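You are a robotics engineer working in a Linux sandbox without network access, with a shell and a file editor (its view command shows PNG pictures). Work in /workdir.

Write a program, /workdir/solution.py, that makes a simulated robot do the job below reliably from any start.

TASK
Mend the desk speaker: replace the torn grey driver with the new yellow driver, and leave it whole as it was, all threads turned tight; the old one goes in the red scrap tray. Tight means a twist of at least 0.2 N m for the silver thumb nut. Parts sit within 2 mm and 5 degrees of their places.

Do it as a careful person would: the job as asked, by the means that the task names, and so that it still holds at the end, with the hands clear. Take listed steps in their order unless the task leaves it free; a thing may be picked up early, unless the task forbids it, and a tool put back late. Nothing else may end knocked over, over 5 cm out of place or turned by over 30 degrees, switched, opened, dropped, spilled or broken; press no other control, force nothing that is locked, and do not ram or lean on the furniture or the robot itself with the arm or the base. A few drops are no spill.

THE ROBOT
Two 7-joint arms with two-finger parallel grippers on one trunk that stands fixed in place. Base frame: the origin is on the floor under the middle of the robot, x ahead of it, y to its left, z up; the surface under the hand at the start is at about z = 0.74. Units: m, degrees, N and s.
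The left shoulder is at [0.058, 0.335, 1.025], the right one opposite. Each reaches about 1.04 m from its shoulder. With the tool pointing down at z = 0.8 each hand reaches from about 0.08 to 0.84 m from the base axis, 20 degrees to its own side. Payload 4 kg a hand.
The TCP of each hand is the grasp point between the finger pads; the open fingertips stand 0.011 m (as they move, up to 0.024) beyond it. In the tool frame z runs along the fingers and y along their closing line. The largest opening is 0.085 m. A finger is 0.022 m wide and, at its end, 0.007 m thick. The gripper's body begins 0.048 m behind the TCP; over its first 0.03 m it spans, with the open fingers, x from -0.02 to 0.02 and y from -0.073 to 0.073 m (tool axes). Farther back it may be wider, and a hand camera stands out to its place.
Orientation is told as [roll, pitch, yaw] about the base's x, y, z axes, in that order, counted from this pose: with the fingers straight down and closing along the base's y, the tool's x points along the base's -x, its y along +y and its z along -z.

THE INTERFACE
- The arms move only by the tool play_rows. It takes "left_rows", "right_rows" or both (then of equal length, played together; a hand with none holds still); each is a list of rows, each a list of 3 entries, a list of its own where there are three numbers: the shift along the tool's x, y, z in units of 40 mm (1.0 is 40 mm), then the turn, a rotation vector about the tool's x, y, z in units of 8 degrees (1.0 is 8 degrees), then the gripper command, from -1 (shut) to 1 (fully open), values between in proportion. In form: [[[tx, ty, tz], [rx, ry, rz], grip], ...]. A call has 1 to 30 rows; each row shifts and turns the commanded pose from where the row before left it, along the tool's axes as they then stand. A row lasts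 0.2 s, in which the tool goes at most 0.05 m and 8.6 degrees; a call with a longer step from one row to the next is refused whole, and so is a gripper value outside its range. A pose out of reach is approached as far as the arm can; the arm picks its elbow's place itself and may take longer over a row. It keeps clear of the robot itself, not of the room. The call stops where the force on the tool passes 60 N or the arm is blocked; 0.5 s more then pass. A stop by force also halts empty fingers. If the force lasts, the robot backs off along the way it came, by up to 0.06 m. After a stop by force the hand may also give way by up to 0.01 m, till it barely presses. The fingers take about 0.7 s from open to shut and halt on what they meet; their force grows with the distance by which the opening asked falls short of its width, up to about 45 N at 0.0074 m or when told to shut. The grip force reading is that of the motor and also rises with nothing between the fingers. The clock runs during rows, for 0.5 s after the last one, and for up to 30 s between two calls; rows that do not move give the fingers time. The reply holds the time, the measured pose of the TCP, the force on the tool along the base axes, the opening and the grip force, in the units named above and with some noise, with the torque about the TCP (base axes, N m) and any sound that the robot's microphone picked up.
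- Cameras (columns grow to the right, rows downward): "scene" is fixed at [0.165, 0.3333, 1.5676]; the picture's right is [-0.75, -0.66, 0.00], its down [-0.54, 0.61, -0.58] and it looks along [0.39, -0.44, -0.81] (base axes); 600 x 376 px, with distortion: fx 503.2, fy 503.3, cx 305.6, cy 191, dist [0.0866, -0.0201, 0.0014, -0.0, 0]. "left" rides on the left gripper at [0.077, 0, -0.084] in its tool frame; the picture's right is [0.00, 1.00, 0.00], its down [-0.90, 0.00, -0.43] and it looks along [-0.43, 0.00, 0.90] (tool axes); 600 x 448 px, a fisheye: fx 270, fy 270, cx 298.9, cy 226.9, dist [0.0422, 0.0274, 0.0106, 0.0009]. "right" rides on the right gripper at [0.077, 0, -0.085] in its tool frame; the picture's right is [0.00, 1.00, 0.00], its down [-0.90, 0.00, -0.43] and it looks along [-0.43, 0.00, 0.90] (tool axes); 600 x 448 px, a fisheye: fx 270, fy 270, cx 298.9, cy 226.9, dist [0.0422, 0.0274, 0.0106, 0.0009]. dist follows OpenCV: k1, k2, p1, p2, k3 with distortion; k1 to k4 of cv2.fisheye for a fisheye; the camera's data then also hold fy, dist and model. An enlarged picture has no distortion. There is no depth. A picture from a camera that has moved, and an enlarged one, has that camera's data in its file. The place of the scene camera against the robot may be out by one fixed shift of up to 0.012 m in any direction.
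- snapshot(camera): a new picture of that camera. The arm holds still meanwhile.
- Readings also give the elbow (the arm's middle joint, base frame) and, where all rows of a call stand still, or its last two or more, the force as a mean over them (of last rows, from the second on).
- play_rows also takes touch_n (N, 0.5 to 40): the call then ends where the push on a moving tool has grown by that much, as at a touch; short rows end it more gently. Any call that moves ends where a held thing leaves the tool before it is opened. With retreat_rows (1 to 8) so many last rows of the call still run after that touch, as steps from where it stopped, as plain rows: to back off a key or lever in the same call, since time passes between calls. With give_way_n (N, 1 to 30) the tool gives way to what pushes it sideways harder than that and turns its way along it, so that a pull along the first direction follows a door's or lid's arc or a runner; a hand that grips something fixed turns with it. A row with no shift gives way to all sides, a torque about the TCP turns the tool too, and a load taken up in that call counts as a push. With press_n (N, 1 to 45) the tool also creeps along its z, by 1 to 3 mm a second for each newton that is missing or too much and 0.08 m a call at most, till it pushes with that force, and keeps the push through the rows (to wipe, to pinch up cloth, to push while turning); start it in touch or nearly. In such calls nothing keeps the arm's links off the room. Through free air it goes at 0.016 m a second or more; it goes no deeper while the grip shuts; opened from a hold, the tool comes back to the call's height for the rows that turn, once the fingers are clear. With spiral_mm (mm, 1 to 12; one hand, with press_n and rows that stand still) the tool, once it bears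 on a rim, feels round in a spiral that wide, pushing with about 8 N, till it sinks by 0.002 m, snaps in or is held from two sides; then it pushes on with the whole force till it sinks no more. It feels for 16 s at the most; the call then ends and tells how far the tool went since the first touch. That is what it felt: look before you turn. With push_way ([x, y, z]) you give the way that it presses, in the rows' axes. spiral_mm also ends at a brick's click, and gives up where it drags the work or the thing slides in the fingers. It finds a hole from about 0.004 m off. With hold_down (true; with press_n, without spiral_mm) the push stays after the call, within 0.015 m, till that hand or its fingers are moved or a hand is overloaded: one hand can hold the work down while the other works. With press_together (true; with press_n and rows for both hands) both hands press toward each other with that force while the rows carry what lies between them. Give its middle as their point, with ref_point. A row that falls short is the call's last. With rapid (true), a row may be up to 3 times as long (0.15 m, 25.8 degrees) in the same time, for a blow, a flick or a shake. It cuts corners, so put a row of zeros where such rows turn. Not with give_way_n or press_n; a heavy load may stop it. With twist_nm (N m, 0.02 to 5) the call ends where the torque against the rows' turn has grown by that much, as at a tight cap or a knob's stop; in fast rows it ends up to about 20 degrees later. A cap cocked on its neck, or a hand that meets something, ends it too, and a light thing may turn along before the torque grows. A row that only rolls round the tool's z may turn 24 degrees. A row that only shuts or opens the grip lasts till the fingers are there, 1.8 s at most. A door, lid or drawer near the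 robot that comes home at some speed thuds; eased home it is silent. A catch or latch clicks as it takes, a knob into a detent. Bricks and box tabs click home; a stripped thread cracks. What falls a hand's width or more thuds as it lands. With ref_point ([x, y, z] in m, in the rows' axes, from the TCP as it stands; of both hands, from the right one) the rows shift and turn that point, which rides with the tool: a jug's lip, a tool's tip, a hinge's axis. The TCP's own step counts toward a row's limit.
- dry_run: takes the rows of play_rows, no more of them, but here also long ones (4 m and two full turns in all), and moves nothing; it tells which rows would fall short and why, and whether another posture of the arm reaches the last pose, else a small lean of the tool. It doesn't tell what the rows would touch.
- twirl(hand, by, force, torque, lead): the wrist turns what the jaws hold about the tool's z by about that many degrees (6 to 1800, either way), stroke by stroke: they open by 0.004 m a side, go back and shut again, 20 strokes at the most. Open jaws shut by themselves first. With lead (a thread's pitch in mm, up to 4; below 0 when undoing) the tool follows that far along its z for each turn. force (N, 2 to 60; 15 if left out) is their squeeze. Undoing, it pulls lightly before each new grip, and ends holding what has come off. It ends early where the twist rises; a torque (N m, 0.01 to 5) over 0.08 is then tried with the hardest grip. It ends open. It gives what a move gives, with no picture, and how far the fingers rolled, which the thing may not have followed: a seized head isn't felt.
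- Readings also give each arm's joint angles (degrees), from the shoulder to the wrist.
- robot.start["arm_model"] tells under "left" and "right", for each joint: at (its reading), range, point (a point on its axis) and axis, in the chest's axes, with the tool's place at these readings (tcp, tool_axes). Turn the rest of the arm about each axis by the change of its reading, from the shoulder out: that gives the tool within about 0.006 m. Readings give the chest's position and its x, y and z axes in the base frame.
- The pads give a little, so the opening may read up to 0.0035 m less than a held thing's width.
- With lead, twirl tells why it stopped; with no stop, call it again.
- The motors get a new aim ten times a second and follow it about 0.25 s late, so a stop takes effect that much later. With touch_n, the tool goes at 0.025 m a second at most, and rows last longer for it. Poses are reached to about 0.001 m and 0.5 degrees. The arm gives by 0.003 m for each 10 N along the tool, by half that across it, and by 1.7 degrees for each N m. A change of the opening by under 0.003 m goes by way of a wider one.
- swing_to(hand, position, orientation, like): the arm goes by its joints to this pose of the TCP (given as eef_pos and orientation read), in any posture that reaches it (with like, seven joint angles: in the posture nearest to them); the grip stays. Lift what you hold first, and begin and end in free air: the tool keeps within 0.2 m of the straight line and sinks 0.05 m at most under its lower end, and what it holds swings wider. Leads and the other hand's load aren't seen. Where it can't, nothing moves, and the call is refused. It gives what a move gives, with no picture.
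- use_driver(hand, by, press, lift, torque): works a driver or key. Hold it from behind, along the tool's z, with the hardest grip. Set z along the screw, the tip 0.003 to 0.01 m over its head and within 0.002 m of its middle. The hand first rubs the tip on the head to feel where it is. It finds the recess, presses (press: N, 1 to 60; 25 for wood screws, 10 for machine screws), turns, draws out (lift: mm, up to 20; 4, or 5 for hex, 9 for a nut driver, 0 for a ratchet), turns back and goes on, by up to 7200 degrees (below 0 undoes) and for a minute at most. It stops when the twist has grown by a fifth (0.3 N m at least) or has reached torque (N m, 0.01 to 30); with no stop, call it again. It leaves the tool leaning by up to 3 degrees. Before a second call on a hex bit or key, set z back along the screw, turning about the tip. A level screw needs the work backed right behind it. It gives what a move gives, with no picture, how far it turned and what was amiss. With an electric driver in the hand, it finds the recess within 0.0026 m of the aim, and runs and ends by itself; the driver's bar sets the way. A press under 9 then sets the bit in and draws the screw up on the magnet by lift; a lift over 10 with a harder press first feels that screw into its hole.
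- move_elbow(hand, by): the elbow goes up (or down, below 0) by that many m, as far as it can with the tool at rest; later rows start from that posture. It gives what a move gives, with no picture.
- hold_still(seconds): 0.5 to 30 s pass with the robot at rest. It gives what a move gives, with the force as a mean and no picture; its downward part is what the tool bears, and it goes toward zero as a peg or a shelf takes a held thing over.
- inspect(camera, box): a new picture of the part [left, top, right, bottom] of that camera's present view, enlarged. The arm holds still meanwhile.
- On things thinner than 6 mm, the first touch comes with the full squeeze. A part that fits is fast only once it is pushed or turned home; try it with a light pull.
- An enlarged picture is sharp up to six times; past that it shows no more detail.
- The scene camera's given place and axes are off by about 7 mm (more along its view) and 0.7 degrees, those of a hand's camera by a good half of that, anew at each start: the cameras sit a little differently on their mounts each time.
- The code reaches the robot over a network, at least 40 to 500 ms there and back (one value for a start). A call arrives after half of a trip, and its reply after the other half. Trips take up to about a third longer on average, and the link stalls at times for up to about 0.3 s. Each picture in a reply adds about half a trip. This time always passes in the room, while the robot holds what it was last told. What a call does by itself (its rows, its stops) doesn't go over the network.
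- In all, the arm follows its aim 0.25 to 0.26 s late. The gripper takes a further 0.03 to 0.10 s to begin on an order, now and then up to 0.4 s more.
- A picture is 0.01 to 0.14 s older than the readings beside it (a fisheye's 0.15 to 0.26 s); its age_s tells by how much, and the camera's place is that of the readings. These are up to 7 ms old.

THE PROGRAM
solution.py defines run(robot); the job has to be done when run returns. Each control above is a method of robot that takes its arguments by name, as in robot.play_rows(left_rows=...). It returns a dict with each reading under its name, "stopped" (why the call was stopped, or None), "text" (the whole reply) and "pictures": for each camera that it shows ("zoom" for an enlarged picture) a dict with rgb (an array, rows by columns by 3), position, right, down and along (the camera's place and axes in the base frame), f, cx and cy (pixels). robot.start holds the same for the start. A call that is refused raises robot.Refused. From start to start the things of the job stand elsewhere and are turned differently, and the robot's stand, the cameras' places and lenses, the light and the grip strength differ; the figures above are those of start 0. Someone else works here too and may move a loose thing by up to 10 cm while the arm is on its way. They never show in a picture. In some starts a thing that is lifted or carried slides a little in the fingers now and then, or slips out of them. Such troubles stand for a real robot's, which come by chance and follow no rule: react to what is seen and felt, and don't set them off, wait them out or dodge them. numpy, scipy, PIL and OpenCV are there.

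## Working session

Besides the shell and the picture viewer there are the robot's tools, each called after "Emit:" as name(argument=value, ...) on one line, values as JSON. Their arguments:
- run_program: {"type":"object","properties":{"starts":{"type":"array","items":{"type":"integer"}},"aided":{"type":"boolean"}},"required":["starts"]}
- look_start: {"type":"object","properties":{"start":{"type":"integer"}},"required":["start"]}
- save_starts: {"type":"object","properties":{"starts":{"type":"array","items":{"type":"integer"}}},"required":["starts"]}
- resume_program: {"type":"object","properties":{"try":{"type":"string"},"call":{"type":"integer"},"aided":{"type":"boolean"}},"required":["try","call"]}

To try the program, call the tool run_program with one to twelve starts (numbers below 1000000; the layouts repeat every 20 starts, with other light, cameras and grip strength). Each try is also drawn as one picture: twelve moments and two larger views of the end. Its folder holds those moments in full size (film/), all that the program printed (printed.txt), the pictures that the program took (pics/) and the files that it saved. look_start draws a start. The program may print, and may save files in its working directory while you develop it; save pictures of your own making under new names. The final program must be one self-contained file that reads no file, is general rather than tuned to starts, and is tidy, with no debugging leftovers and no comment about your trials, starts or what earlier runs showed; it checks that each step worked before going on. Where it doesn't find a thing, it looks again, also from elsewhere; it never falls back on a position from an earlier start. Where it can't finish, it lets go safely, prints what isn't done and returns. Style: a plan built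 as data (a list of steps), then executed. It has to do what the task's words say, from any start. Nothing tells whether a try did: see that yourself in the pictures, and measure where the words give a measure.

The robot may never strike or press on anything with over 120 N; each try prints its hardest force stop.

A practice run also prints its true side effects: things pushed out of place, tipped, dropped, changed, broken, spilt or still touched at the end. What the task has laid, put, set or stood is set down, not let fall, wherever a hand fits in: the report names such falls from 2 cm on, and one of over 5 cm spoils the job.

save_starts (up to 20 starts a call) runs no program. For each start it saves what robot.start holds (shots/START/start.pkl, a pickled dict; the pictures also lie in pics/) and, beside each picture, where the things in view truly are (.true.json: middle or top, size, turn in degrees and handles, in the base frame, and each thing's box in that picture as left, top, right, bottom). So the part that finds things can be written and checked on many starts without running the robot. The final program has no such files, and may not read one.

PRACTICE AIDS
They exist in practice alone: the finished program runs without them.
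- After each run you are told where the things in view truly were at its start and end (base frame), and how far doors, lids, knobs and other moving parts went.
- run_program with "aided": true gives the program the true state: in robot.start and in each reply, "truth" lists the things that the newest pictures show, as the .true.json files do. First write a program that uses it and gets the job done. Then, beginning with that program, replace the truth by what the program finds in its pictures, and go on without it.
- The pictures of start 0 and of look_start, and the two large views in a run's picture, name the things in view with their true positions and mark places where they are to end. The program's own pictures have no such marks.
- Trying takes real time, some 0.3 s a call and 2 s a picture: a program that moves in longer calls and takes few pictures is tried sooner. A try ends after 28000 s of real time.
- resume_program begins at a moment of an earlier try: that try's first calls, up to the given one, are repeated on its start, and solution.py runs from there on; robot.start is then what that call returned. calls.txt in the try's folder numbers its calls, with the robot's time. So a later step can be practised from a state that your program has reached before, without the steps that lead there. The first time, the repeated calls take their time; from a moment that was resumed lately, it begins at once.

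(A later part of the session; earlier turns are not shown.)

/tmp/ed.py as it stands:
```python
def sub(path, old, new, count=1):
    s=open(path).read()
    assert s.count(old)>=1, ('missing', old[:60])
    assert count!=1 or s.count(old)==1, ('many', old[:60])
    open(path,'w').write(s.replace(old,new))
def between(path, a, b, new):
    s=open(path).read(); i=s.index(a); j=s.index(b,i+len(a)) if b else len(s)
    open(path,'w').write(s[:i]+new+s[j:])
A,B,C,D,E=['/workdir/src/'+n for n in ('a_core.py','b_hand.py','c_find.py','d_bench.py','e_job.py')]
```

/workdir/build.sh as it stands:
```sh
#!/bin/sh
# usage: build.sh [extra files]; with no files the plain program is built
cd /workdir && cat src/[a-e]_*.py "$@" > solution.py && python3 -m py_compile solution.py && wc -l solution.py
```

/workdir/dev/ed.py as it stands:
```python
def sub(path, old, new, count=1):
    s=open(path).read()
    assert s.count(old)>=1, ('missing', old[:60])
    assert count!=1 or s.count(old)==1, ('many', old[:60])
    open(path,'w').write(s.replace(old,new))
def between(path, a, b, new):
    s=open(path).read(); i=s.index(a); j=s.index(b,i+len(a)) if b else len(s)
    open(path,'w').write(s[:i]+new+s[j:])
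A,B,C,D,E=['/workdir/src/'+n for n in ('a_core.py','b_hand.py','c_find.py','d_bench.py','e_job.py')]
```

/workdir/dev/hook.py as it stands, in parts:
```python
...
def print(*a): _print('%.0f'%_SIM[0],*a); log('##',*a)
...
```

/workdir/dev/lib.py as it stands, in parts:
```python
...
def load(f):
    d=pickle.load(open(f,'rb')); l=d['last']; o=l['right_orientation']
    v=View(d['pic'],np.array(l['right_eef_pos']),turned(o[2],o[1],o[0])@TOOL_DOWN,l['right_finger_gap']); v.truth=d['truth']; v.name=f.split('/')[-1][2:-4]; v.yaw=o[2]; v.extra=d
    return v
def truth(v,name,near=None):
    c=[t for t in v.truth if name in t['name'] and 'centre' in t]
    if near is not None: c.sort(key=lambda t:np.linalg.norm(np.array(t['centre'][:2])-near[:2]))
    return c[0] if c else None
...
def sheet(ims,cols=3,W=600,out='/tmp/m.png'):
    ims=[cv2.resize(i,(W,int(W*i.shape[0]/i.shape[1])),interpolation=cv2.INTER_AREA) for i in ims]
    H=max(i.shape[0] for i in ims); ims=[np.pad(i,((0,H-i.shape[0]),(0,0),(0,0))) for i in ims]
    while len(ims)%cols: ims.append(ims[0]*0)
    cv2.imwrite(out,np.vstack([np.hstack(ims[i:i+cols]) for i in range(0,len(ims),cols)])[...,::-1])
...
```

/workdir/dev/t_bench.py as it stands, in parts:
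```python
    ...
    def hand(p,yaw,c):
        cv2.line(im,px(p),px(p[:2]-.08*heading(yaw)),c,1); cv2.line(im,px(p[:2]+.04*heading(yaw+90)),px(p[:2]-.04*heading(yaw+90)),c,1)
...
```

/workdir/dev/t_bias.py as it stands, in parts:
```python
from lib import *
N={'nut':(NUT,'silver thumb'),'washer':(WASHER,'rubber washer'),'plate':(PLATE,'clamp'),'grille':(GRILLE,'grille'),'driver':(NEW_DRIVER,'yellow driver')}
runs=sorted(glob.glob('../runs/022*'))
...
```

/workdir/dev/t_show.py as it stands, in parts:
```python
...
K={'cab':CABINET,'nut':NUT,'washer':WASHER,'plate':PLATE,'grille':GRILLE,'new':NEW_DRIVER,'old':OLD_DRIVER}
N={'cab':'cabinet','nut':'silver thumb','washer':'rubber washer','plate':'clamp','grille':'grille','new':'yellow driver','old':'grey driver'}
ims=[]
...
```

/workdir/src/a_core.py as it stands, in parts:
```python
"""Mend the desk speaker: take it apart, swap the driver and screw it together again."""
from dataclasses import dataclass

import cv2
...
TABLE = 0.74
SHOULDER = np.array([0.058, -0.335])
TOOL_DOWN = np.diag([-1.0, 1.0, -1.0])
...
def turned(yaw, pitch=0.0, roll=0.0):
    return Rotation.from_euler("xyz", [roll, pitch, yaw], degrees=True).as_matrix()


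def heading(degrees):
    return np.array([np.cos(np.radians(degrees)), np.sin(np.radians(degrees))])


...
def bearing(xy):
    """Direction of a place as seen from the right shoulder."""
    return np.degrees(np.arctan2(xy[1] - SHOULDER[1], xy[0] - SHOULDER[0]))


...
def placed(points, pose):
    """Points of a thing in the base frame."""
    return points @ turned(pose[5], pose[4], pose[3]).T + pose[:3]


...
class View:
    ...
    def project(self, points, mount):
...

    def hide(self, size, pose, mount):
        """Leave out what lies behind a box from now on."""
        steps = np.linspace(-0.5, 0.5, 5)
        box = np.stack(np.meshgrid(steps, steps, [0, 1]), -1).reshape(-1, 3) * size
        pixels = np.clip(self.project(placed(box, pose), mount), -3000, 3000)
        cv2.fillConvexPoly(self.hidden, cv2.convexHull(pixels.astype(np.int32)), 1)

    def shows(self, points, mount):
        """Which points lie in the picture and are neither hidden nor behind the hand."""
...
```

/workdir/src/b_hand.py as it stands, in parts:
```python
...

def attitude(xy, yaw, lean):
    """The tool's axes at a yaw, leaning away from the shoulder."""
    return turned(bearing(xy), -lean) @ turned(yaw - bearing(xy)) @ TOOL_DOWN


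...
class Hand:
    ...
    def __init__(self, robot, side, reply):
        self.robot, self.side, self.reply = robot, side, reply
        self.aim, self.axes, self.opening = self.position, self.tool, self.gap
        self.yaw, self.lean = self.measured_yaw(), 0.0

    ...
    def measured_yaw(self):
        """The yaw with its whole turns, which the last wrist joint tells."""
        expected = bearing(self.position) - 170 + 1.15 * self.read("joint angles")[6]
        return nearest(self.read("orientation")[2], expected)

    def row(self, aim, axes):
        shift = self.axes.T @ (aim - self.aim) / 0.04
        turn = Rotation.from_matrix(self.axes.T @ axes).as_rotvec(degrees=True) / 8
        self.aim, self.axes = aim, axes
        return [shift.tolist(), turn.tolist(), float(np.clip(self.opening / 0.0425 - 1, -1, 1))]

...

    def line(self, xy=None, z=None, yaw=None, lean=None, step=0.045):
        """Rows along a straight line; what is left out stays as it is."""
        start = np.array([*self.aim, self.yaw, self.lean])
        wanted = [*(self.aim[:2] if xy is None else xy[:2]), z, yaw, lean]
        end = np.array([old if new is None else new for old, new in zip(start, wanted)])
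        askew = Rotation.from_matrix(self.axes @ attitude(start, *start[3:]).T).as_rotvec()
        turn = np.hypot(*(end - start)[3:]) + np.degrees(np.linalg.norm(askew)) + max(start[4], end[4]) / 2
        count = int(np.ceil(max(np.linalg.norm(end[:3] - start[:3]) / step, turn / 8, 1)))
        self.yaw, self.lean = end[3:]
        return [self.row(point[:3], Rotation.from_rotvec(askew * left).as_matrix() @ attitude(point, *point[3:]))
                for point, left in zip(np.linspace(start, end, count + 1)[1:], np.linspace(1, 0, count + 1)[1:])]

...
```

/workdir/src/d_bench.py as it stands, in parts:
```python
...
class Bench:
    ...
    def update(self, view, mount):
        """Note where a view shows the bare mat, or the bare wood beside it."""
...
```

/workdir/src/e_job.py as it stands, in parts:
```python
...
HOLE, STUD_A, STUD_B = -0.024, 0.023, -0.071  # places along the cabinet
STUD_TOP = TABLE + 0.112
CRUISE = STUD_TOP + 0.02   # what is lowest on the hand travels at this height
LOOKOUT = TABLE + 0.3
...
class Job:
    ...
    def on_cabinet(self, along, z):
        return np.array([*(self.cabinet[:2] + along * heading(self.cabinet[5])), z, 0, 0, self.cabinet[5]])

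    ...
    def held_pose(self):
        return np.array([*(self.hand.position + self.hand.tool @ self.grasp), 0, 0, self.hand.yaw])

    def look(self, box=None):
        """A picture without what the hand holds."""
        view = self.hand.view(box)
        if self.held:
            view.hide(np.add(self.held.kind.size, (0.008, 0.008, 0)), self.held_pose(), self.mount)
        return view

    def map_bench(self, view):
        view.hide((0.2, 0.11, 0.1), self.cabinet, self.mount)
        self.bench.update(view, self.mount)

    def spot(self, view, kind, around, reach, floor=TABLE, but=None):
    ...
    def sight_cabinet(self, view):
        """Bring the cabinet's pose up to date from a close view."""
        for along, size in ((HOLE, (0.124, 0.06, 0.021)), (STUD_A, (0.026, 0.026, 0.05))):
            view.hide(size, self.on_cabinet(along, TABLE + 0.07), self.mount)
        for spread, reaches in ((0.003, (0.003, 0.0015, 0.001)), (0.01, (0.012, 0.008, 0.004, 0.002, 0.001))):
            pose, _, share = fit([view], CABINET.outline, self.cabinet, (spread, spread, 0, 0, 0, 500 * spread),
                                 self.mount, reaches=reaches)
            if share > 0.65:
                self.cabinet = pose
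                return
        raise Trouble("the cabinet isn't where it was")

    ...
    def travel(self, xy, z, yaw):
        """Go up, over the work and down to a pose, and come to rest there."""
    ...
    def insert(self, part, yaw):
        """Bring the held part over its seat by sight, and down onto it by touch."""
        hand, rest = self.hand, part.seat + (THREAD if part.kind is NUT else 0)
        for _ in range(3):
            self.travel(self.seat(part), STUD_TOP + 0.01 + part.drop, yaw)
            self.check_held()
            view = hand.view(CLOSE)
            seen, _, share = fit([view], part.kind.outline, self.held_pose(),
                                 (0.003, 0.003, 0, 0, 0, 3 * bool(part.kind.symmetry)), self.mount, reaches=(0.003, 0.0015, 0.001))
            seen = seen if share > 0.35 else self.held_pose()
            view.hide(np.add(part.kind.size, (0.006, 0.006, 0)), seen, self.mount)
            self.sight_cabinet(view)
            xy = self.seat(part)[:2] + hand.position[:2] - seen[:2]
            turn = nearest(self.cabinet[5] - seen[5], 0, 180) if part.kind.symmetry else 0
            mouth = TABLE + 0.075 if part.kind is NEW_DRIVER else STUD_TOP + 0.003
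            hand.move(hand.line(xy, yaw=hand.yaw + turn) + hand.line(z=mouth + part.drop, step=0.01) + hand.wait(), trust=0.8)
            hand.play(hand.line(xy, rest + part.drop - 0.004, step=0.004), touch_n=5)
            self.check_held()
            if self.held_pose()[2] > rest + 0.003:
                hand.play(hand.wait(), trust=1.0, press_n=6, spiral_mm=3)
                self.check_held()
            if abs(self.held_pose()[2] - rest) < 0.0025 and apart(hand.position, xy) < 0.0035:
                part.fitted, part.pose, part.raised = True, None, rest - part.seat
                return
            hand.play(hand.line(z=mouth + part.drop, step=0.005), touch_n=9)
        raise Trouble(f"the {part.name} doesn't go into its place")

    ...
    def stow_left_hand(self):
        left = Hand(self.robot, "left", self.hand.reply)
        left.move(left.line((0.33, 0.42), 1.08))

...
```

View /tmp/m.png

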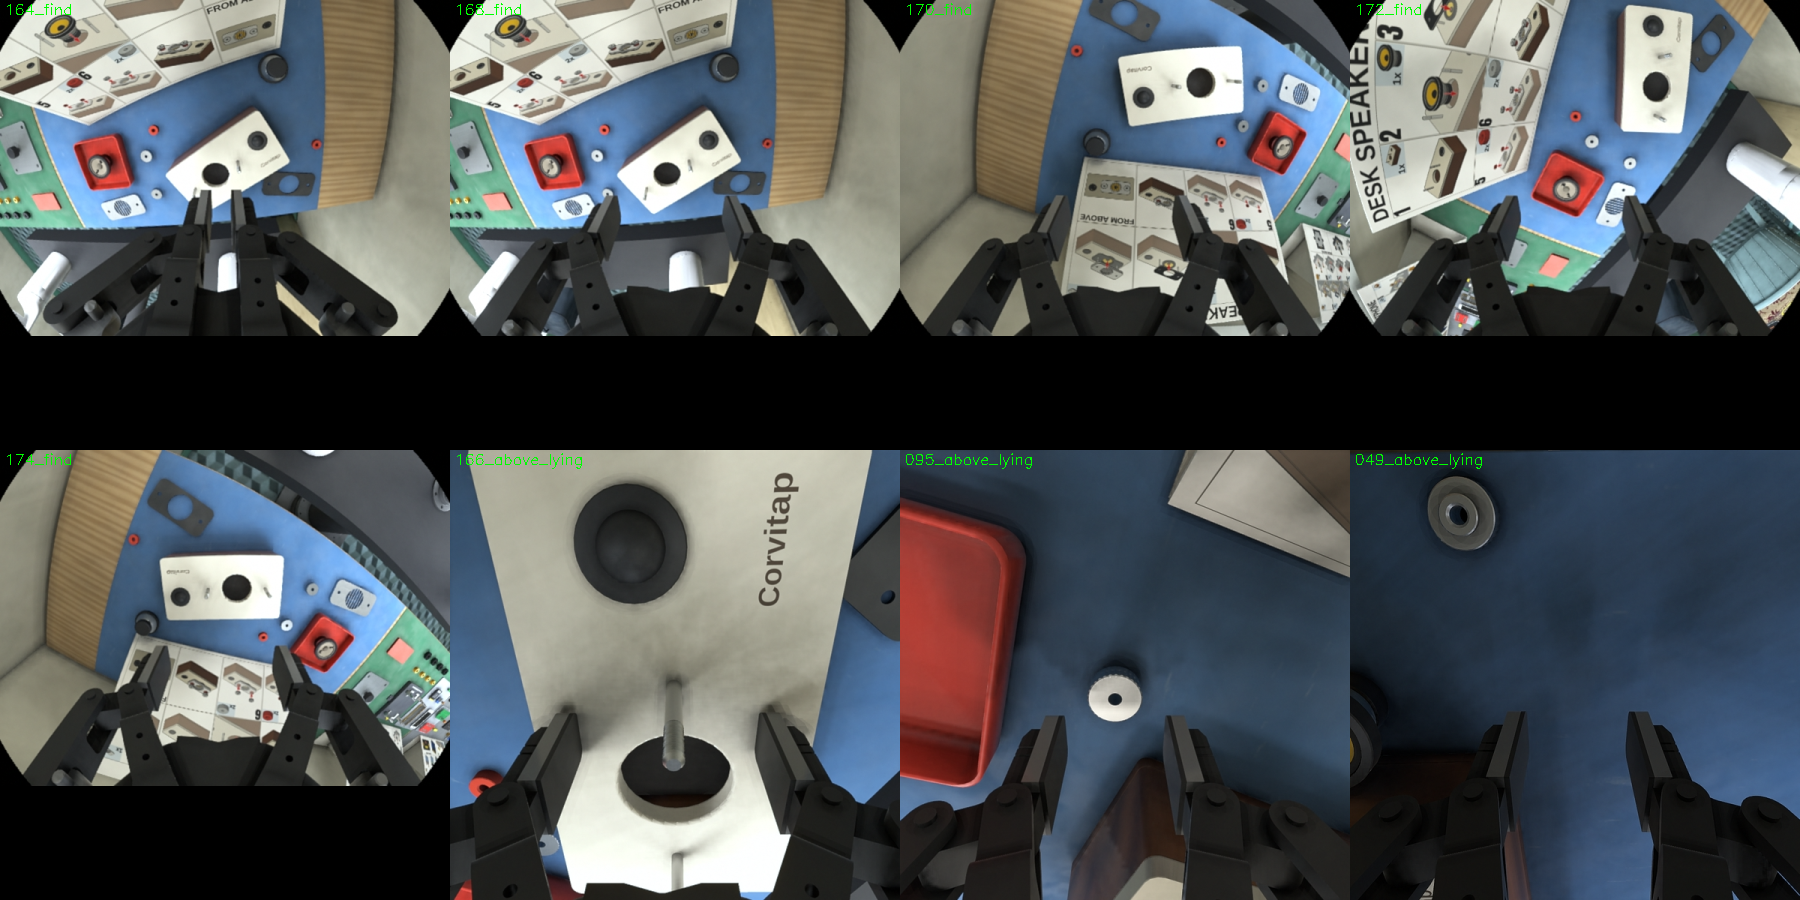

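```bash
cd /workdir/dev && python3 - <<'E'
from lib import *
ims=[]
for run in ('020_start3','020_start1','021_start1','025_start14'):
    for f in sorted(glob.glob('../runs/%s/z_*.pkl'%run)):
        v=load(f)
        for name in ('yellow driver','grey driver'):
            t=truth(v,name)
            if t and t['tilt']>20:
                m=v.extra['mount'] if v.extra.get('mount') is not None else np.zeros(6)
                c=np.array(t['centre']); 
                if not v.shows(c[None],m)[0]: continue
                p=v.project(c[None],m)[0]; s=np.linalg.norm(v.project(c[None]+v.axes[:,0]*0.045,m)[0]-p)
                crop=cv2.getRectSubPix(v.data['rgb'],(int(2*s),int(2*s)),tuple(map(float,p)))
                crop=(255*(crop/255.)**0.6).astype(np.uint8)
                im=cv2.resize(crop,(300,300),interpolation=cv2.INTER_CUBIC); cv2.putText(im,run[4:]+' '+v.name[:3]+' %d'%s,(4,14),0,0.5,(0,255,0),1); ims.append((s,im)); print(run,v.name,t,int(s))
ims.sort(key=lambda x:-x[0])
sheet([i for _,i in ims[:12]],6,300)
E
```

```text
020_start1 022_find {'name': 'new yellow driver', 'centre': [0.467, -0.363, 0.763], 'size': [0.056, 0.056, 0.036], 'yaw': -132.0, 'tilt': 69, 'foot_top_z': [0.72, 0.806]} 24
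020_start1 024_above_lying {'name': 'new yellow driver', 'centre': [0.467, -0.363, 0.763], 'size': [0.056, 0.056, 0.036], 'yaw': -132.0, 'tilt': 69, 'foot_top_z': [0.72, 0.806]} 149
020_start1 026_find {'name': 'new yellow driver', 'centre': [0.467, -0.363, 0.763], 'size': [0.056, 0.056, 0.036], 'yaw': -132.0, 'tilt': 69, 'foot_top_z': [0.72, 0.806]} 30
020_start1 028_find {'name': 'new yellow driver', 'centre': [0.467, -0.363, 0.763], 'size': [0.056, 0.056, 0.036], 'yaw': -132.0, 'tilt': 69, 'foot_top_z': [0.72, 0.806]} 31
020_start1 030_find {'name': 'new yellow driver', 'centre': [0.467, -0.363, 0.763], 'size': [0.056, 0.056, 0.036], 'yaw': -132.0, 'tilt': 69, 'foot_top_z': [0.72, 0.806]} 31
020_start1 032_find {'name': 'new yellow driver', 'centre': [0.467, -0.363, 0.763], 'size': [0.056, 0.056, 0.036], 'yaw': -132.0, 'tilt': 69, 'foot_top_z': [0.72, 0.806]} 30
020_start1 035_find {'name': 'new yellow driver', 'centre': [0.467, -0.363, 0.763], 'size': [0.056, 0.056, 0.036], 'yaw': -132.0, 'tilt': 69, 'foot_top_z': [0.72, 0.806]} 24
020_start1 037_above_lying {'name': 'new yellow driver', 'centre': [0.467, -0.363, 0.763], 'size': [0.056, 0.056, 0.036], 'yaw': -132.0, 'tilt': 69, 'foot_top_z': [0.72, 0.806]} 150
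020_start1 039_find {'name': 'new yellow driver', 'centre': [0.467, -0.363, 0.763], 'size': [0.056, 0.056, 0.036], 'yaw': -132.0, 'tilt': 69, 'foot_top_z': [0.72, 0.806]} 30
020_start1 041_find {'name': 'new yellow driver', 'centre': [0.467, -0.363, 0.763], 'size': [0.056, 0.056, 0.036], 'yaw': -132.0, 'tilt': 69, 'foot_top_z': [0.72, 0.806]} 31
020_start1 043_find {'name': 'new yellow driver', 'centre': [0.467, -0.363, 0.763], 'size': [0.056, 0.056, 0.036], 'yaw': -132.0, 'tilt': 69, 'foot_top_z': [0.72, 0.806]} 31
020_start1 045_find {'name': 'new yellow driver', 'centre': [0.467, -0.363, 0.763], 'size': [0.056, 0.056, 0.036], 'yaw': -132.0, 'tilt': 69, 'foot_top_z': [0.72, 0.806]} 30
020_start1 048_find {'name': 'new yellow driver', 'centre': [0.467, -0.363, 0.763], 'size': [0.056, 0.056, 0.036], 'yaw': -132.0, 'tilt': 69, 'foot_top_z': [0.72, 0.806]} 24
020_start1 050_above_lying {'name': 'new yellow driver', 'centre': [0.467, -0.363, 0.763], 'size': [0.056, 0.056, 0.036], 'yaw': -132.0, 'tilt': 69, 'foot_top_z': [0.72, 0.806]} 152
020_start1 052_find {'name': 'new yellow driver', 'centre': [0.467, -0.363, 0.763], 'size': [0.056, 0.056, 0.036], 'yaw': -132.0, 'tilt': 69, 'foot_top_z': [0.72, 0.806]} 30
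020_start1 054_find {'name': 'new yellow driver', 'centre': [0.467, -0.363, 0.763], 'size': [0.056, 0.056, 0.036], 'yaw': -132.0, 'tilt': 69, 'foot_top_z': [0.72, 0.806]} 31
020_start1 056_find {'name': 'new yellow driver', 'centre': [0.467, -0.363, 0.763], 'size': [0.056, 0.056, 0.036], 'yaw': -132.0, 'tilt': 69, 'foot_top_z': [0.72, 0.806]} 31
020_start1 058_find {'name': 'new yellow driver', 'centre': [0.467, -0.363, 0.763], 'size': [0.056, 0.056, 0.036], 'yaw': -132.0, 'tilt': 69, 'foot_top_z': [0.72, 0.806]} 30
020_start1 061_find {'name': 'new yellow driver', 'centre': [0.467, -0.363, 0.763], 'size': [0.056, 0.056, 0.036], 'yaw': -132.0, 'tilt': 69, 'foot_top_z': [0.72, 0.806]} 24
021_start1 144_find {'name': 'torn grey driver', 'centre': [0.526, 0.078, 0.767], 'size': [0.056, 0.056, 0.036], 'yaw': -159.0, 'tilt': 69, 'foot_top_z': [0.732, 0.802]} 30
021_start1 146_above_lying {'name': 'torn grey driver', 'centre': [0.526, 0.078, 0.767], 'size': [0.056, 0.056, 0.036], 'yaw': -159.0, 'tilt': 69, 'foot_top_z': [0.732, 0.802]} 123
021_start1 148_find {'name': 'torn grey driver', 'centre': [0.526, 0.078, 0.767], 'size': [0.056, 0.056, 0.036], 'yaw': -159.0, 'tilt': 69, 'foot_top_z': [0.732, 0.802]} 32
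021_start1 150_find {'name': 'torn grey driver', 'centre': [0.526, 0.078, 0.767], 'size': [0.056, 0.056, 0.036], 'yaw': -159.0, 'tilt': 69, 'foot_top_z': [0.732, 0.802]} 28
021_start1 152_find {'name': 'torn grey driver', 'centre': [0.526, 0.078, 0.767], 'size': [0.056, 0.056, 0.036], 'yaw': -159.0, 'tilt': 69, 'foot_top_z': [0.732, 0.802]} 34
021_start1 154_find {'name': 'torn grey driver', 'centre': [0.526, 0.078, 0.767], 'size': [0.056, 0.056, 0.036], 'yaw': -159.0, 'tilt': 69, 'foot_top_z': [0.732, 0.802]} 30
021_start1 157_find {'name': 'torn grey driver', 'centre': [0.526, 0.078, 0.767], 'size': [0.056, 0.056, 0.036], 'yaw': -159.0, 'tilt': 69, 'foot_top_z': [0.732, 0.802]} 30
021_start1 159_above_lying {'name': 'torn grey driver', 'centre': [0.526, 0.078, 0.767], 'size': [0.056, 0.056, 0.036], 'yaw': -159.0, 'tilt': 69, 'foot_top_z': [0.732, 0.802]} 123
021_start1 161_find {'name': 'torn grey driver', 'centre': [0.526, 0.078, 0.767], 'size': [0.056, 0.056, 0.036], 'yaw': -159.0, 'tilt': 69, 'foot_top_z': [0.732, 0.802]} 32
021_start1 163_find {'name': 'torn grey driver', 'centre': [0.526, 0.078, 0.767], 'size': [0.056, 0.056, 0.036], 'yaw': -159.0, 'tilt': 69, 'foot_top_z': [0.732, 0.802]} 28
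021_start1 165_find {'name': 'torn grey driver', 'centre': [0.526, 0.078, 0.767], 'size': [0.056, 0.056, 0.036], 'yaw': -159.0, 'tilt': 69, 'foot_top_z': [0.732, 0.802]} 34
021_start1 167_find {'name': 'torn grey driver', 'centre': [0.526, 0.078, 0.767], 'size': [0.056, 0.056, 0.036], 'yaw': -159.0, 'tilt': 69, 'foot_top_z': [0.732, 0.802]} 30
021_start1 170_find {'name': 'torn grey driver', 'centre': [0.526, 0.078, 0.767], 'size': [0.056, 0.056, 0.036], 'yaw': -159.0, 'tilt': 69, 'foot_top_z': [0.732, 0.802]} 30
025_start14 164_find {'name': 'new yellow driver', 'centre': [0.558, -0.454, 0.758], 'size': [0.056, 0.056, 0.036], 'yaw': -83.0, 'tilt': 180, 'foot_top_z': [0.74, 0.776]} 31
025_start14 168_find {'name': 'new yellow driver', 'centre': [0.558, -0.454, 0.758], 'size': [0.056, 0.056, 0.036], 'yaw': -83.0, 'tilt': 180, 'foot_top_z': [0.74, 0.776]} 31
025_start14 170_find {'name': 'new yellow driver', 'centre': [0.558, -0.454, 0.758], 'size': [0.056, 0.056, 0.036], 'yaw': -83.0, 'tilt': 180, 'foot_top_z': [0.74, 0.776]} 30
025_start14 174_find {'name': 'new yellow driver', 'centre': [0.558, -0.454, 0.758], 'size': [0.056, 0.056, 0.036], 'yaw': -83.0, 'tilt': 180, 'foot_top_z': [0.74, 0.776]} 26
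025_start14 177_find {'name': 'new yellow driver', 'centre': [0.558, -0.454, 0.758], 'size': [0.056, 0.056, 0.036], 'yaw': -83.0, 'tilt': 180, 'foot_top_z': [0.74, 0.776]} 31
025_start14 183_find {'name': 'new yellow driver', 'centre': [0.558, -0.454, 0.758], 'size': [0.056, 0.056, 0.036], 'yaw': -83.0, 'tilt': 180, 'foot_top_z': [0.74, 0.776]} 32
025_start14 189_find {'name': 'new yellow driver', 'centre': [0.558, -0.454, 0.758], 'size': [0.056, 0.056, 0.036], 'yaw': -83.0, 'tilt': 180, 'foot_top_z': [0.74, 0.776]} 31
```

View /tmp/m.png

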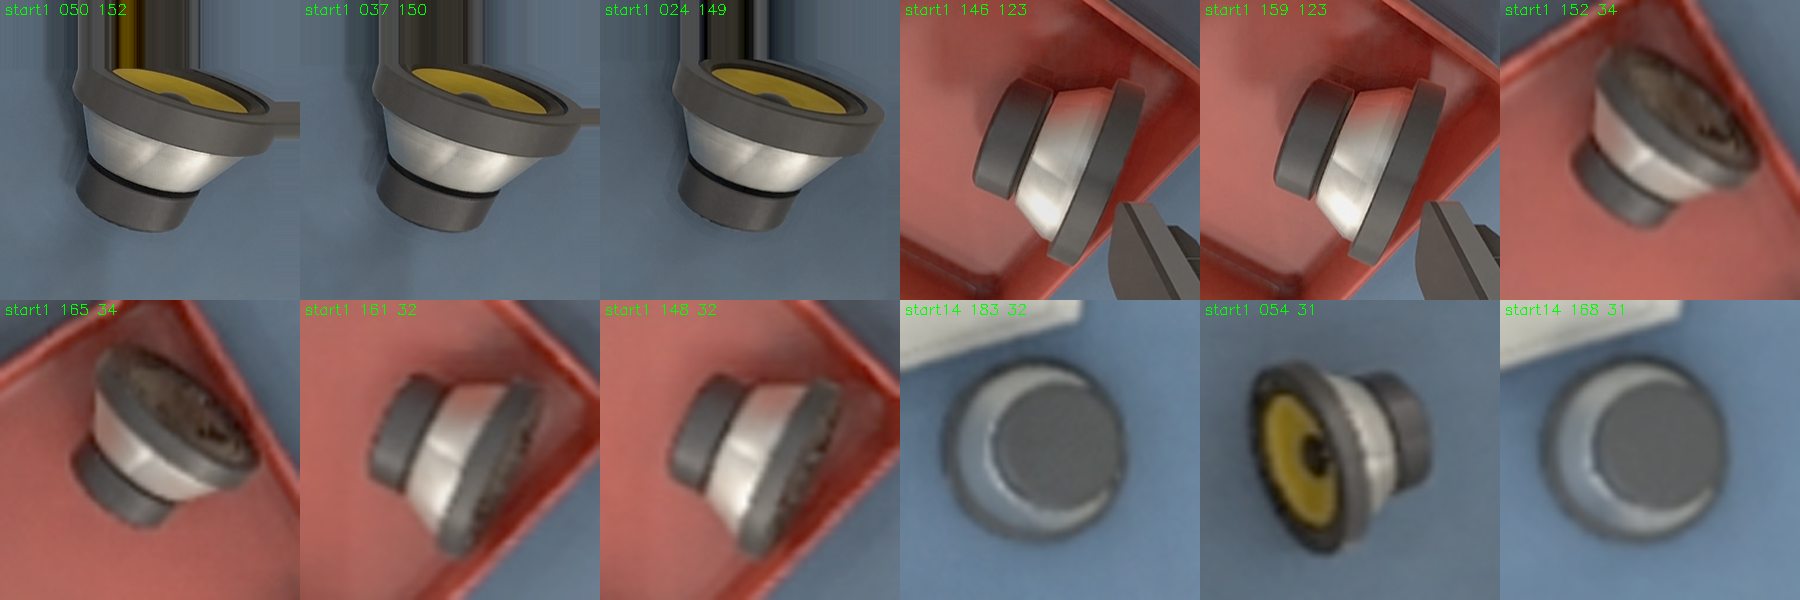

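```bash
cd /workdir/dev && python3 - <<'E'
from ed import *
sub(A,'''    def hide(self, size, pose, mount):
        """Leave out what lies behind a box from now on."""
        steps = np.linspace(-0.5, 0.5, 5)
        box = np.stack(np.meshgrid(steps, steps, [0, 1]), -1).reshape(-1, 3) * size
        pixels = np.clip(self.project(placed(box, pose), mount), -3000, 3000)
        cv2.fillConvexPoly(self.hidden, cv2.convexHull(pixels.astype(np.int32)), 1)
''','''    def without(self, boxes, mount):
        """This view, leaving out what lies behind some boxes, each given as a pose and a size."""
        view, steps = copy(self), np.linspace(-0.5, 0.5, 5)
        view.hidden = self.hidden.copy()
        for pose, size in boxes:
            box = np.stack(np.meshgrid(steps, steps, [0, 1]), -1).reshape(-1, 3) * size
            pixels = np.clip(self.project(placed(box, pose), mount), -3000, 3000)
            cv2.fillConvexPoly(view.hidden, cv2.convexHull(pixels.astype(np.int32)), 1)
        return view
''')
sub(A,"from dataclasses import dataclass\n","from copy import copy\nfrom dataclasses import dataclass\n")
sub(E,'''        view = self.hand.view(box)
        if self.held:
            view.hide(np.add(self.held.kind.size, (0.008, 0.008, 0)), self.held_pose(), self.mount)
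        return view
''','''        held = [(self.held_pose(), np.add(self.held.kind.size, (0.008, 0.008, 0)))] if self.held else []
        return self.hand.view(box).without(held, self.mount)
''')
sub(E,'''        view.hide((0.2, 0.11, 0.1), self.cabinet, self.mount)
        self.bench.update(view, self.mount)
''','''        self.bench.update(view.without([(self.cabinet, (0.2, 0.11, 0.1))], self.mount), self.mount)
''')
sub(E,'''        for along, size in ((HOLE, (0.124, 0.06, 0.021)), (STUD_A, (0.026, 0.026, 0.05))):
            view.hide(size, self.on_cabinet(along, TABLE + 0.07), self.mount)
''','''        view = view.without([(self.on_cabinet(HOLE, CABINET_TOP), (0.124, 0.06, 0.021)),
                             (self.on_cabinet(STUD_A, CABINET_TOP), (0.026, 0.026, 0.05))], self.mount)
''')
sub(E,'''            view.hide(np.add(part.kind.size, (0.006, 0.006, 0)), seen, self.mount)
            self.sight_cabinet(view)
''','''            self.sight_cabinet(view.without([(seen, np.add(part.kind.size, (0.006, 0.006, 0)))], self.mount))
''')
sub(E,"STUD_TOP = TABLE + 0.112\n","CABINET_TOP, STUD_TOP = TABLE + 0.07, TABLE + 0.112\n")
sub(B,'''def attitude(xy, yaw, lean):
    """The tool's axes at a yaw, leaning away from the shoulder."""
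    return turned(bearing(xy), -lean) @ turned(yaw - bearing(xy)) @ TOOL_DOWN
''','''def attitude(xy, yaw, lean, tilt):
    """The tool's axes at a yaw, leaning away from the shoulder, and tilted about the fingers' closing line."""
    return turned(bearing(xy), -lean) @ turned(yaw - bearing(xy), tilt) @ TOOL_DOWN
''')
sub(B,"self.yaw, self.lean = self.measured_yaw(), 0.0","self.yaw, self.lean, self.tilt = self.measured_yaw(), 0.0, 0.0")
sub(B,"def line(self, xy=None, z=None, yaw=None, lean=None, step=0.045):","def line(self, xy=None, z=None, yaw=None, lean=None, tilt=None, step=0.045):")
sub(B,"start = np.array([*self.aim, self.yaw, self.lean])","start = np.array([*self.aim, self.yaw, self.lean, self.tilt])")
sub(B,"z, yaw, lean]\n","z, yaw, lean, tilt]\n")
sub(B,"turn = np.hypot(*(end - start)[3:]) +","turn = np.linalg.norm((end - start)[3:]) +")
sub(B,"self.yaw, self.lean = end[3:]","self.yaw, self.lean, self.tilt = end[3:]")
E
cat > exp026.py <<'E'


def run(robot):
    job=Job(robot); h=job.hand; R=robot
    job.stow_left_hand()
    out=[]; shown=0
    for rel in range(-345,-120,30):
        job.travel(np.array([0.42,-0.15]),LOOKOUT,bearing((0.42,-0.15))+rel)
        for reach in (0.28,0.35,0.42,0.49,0.56,0.63):
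            for b in (-25,0,25,50):
                xy=SHOULDER+reach*heading(b)
                for tilt in (-30,50):
                    g=copy(h)
                    rows=[g.row(np.array([*xy,0.9]),attitude(xy,b+rel,0,0)),g.row(np.array([*xy,0.82]),attitude(xy,b+rel,0,tilt)),g.row(np.array([*xy,0.765]),attitude(xy,b+rel,0,tilt))]
                    r=R.dry_run(right_rows=rows)
                    out.append((rel,reach,b,tilt,{k:v for k,v in r.items() if k!='pictures'}))
    pickle.dump(out,open('dry.pkl','wb'))
E
cd .. && ./build.sh dev/hook.py dev/exp026.py
```

```text
1146 solution.py
```

Emit:
run_program(starts=[0])

```text
start 0: the program ran to its end; ended at 89 s after 393 calls; force stops 0; side effects: none; picture: runs/026_start0/film.png
truly, at the start (base frame, m): wooden speaker cabinet middle [0.513, -0.054, 0.796], turned -93.0 degrees; new yellow driver middle [0.542, -0.27, 0.758], turned -107.0 degrees; black clamp plate middle [0.514, -0.03, 0.82], turned -93.0 degrees; silver grille middle [0.514, -0.03, 0.826], turned -93.0 degrees; red rubber washer middle [0.516, 0.017, 0.835], turned -93.0 degrees; red rubber washer middle [0.511, -0.077, 0.835], turned -93.0 degrees; silver thumb nut middle [0.516, 0.017, 0.847], turned -93.0 degrees; silver thumb nut middle [0.511, -0.077, 0.847], turned -93.0 degrees; torn grey driver middle [0.514, -0.03, 0.8], turned -93.0 degrees; scrap top [0.61, 0.205, 0.744], turned -90.0 degrees; red scrap tray middle [0.61, 0.205, 0.755], turned -90.0 degrees; desk speaker leaflet middle [0.716, -0.103, 0.873], turned -89.0 degrees; red silicone pad middle [0.425, 0.405, 0.744], turned 0.0 degrees; press plate middle [0.595, 0.415, 0.757], turned -90.0 degrees; yellow buffer middle [0.442, 0.55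, 0.746], turned -90.0 degrees; black thumb nut middle [0.382, 0.539, 0.747], turned -90.0 degrees
truly, at the end (base frame, m): wooden speaker cabinet middle [0.513, -0.054, 0.796], turned -93.0 degrees; new yellow driver middle [0.542, -0.27, 0.758], turned -107.0 degrees; black clamp plate middle [0.514, -0.03, 0.82], turned -93.0 degrees; silver grille middle [0.514, -0.03, 0.826], turned -93.0 degrees; red rubber washer middle [0.516, 0.017, 0.835], turned -93.0 degrees; red rubber washer middle [0.511, -0.077, 0.835], turned -93.0 degrees; silver thumb nut middle [0.516, 0.017, 0.847], turned -93.0 degrees; silver thumb nut middle [0.511, -0.077, 0.847], turned -93.0 degrees; torn grey driver middle [0.514, -0.03, 0.8], turned -93.0 degrees; scrap top [0.61, 0.205, 0.744], turned -90.0 degrees; red silicone pad middle [0.425, 0.405, 0.744], turned 0.0 degrees; black thumb nut middle [0.382, 0.539, 0.747], turned -90.0 degrees; desk speaker leaflet middle [0.716, -0.103, 0.873], turned -89.0 degrees; yellow buffer middle [0.442, 0.55, 0.746], turned -90.0 degrees; black thumb nut middle [0.382, 0.601, 0.747], turned -90.0 degrees; yellow buffer middle [0.442, 0.605, 0.746], turned -90.0 degrees
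```

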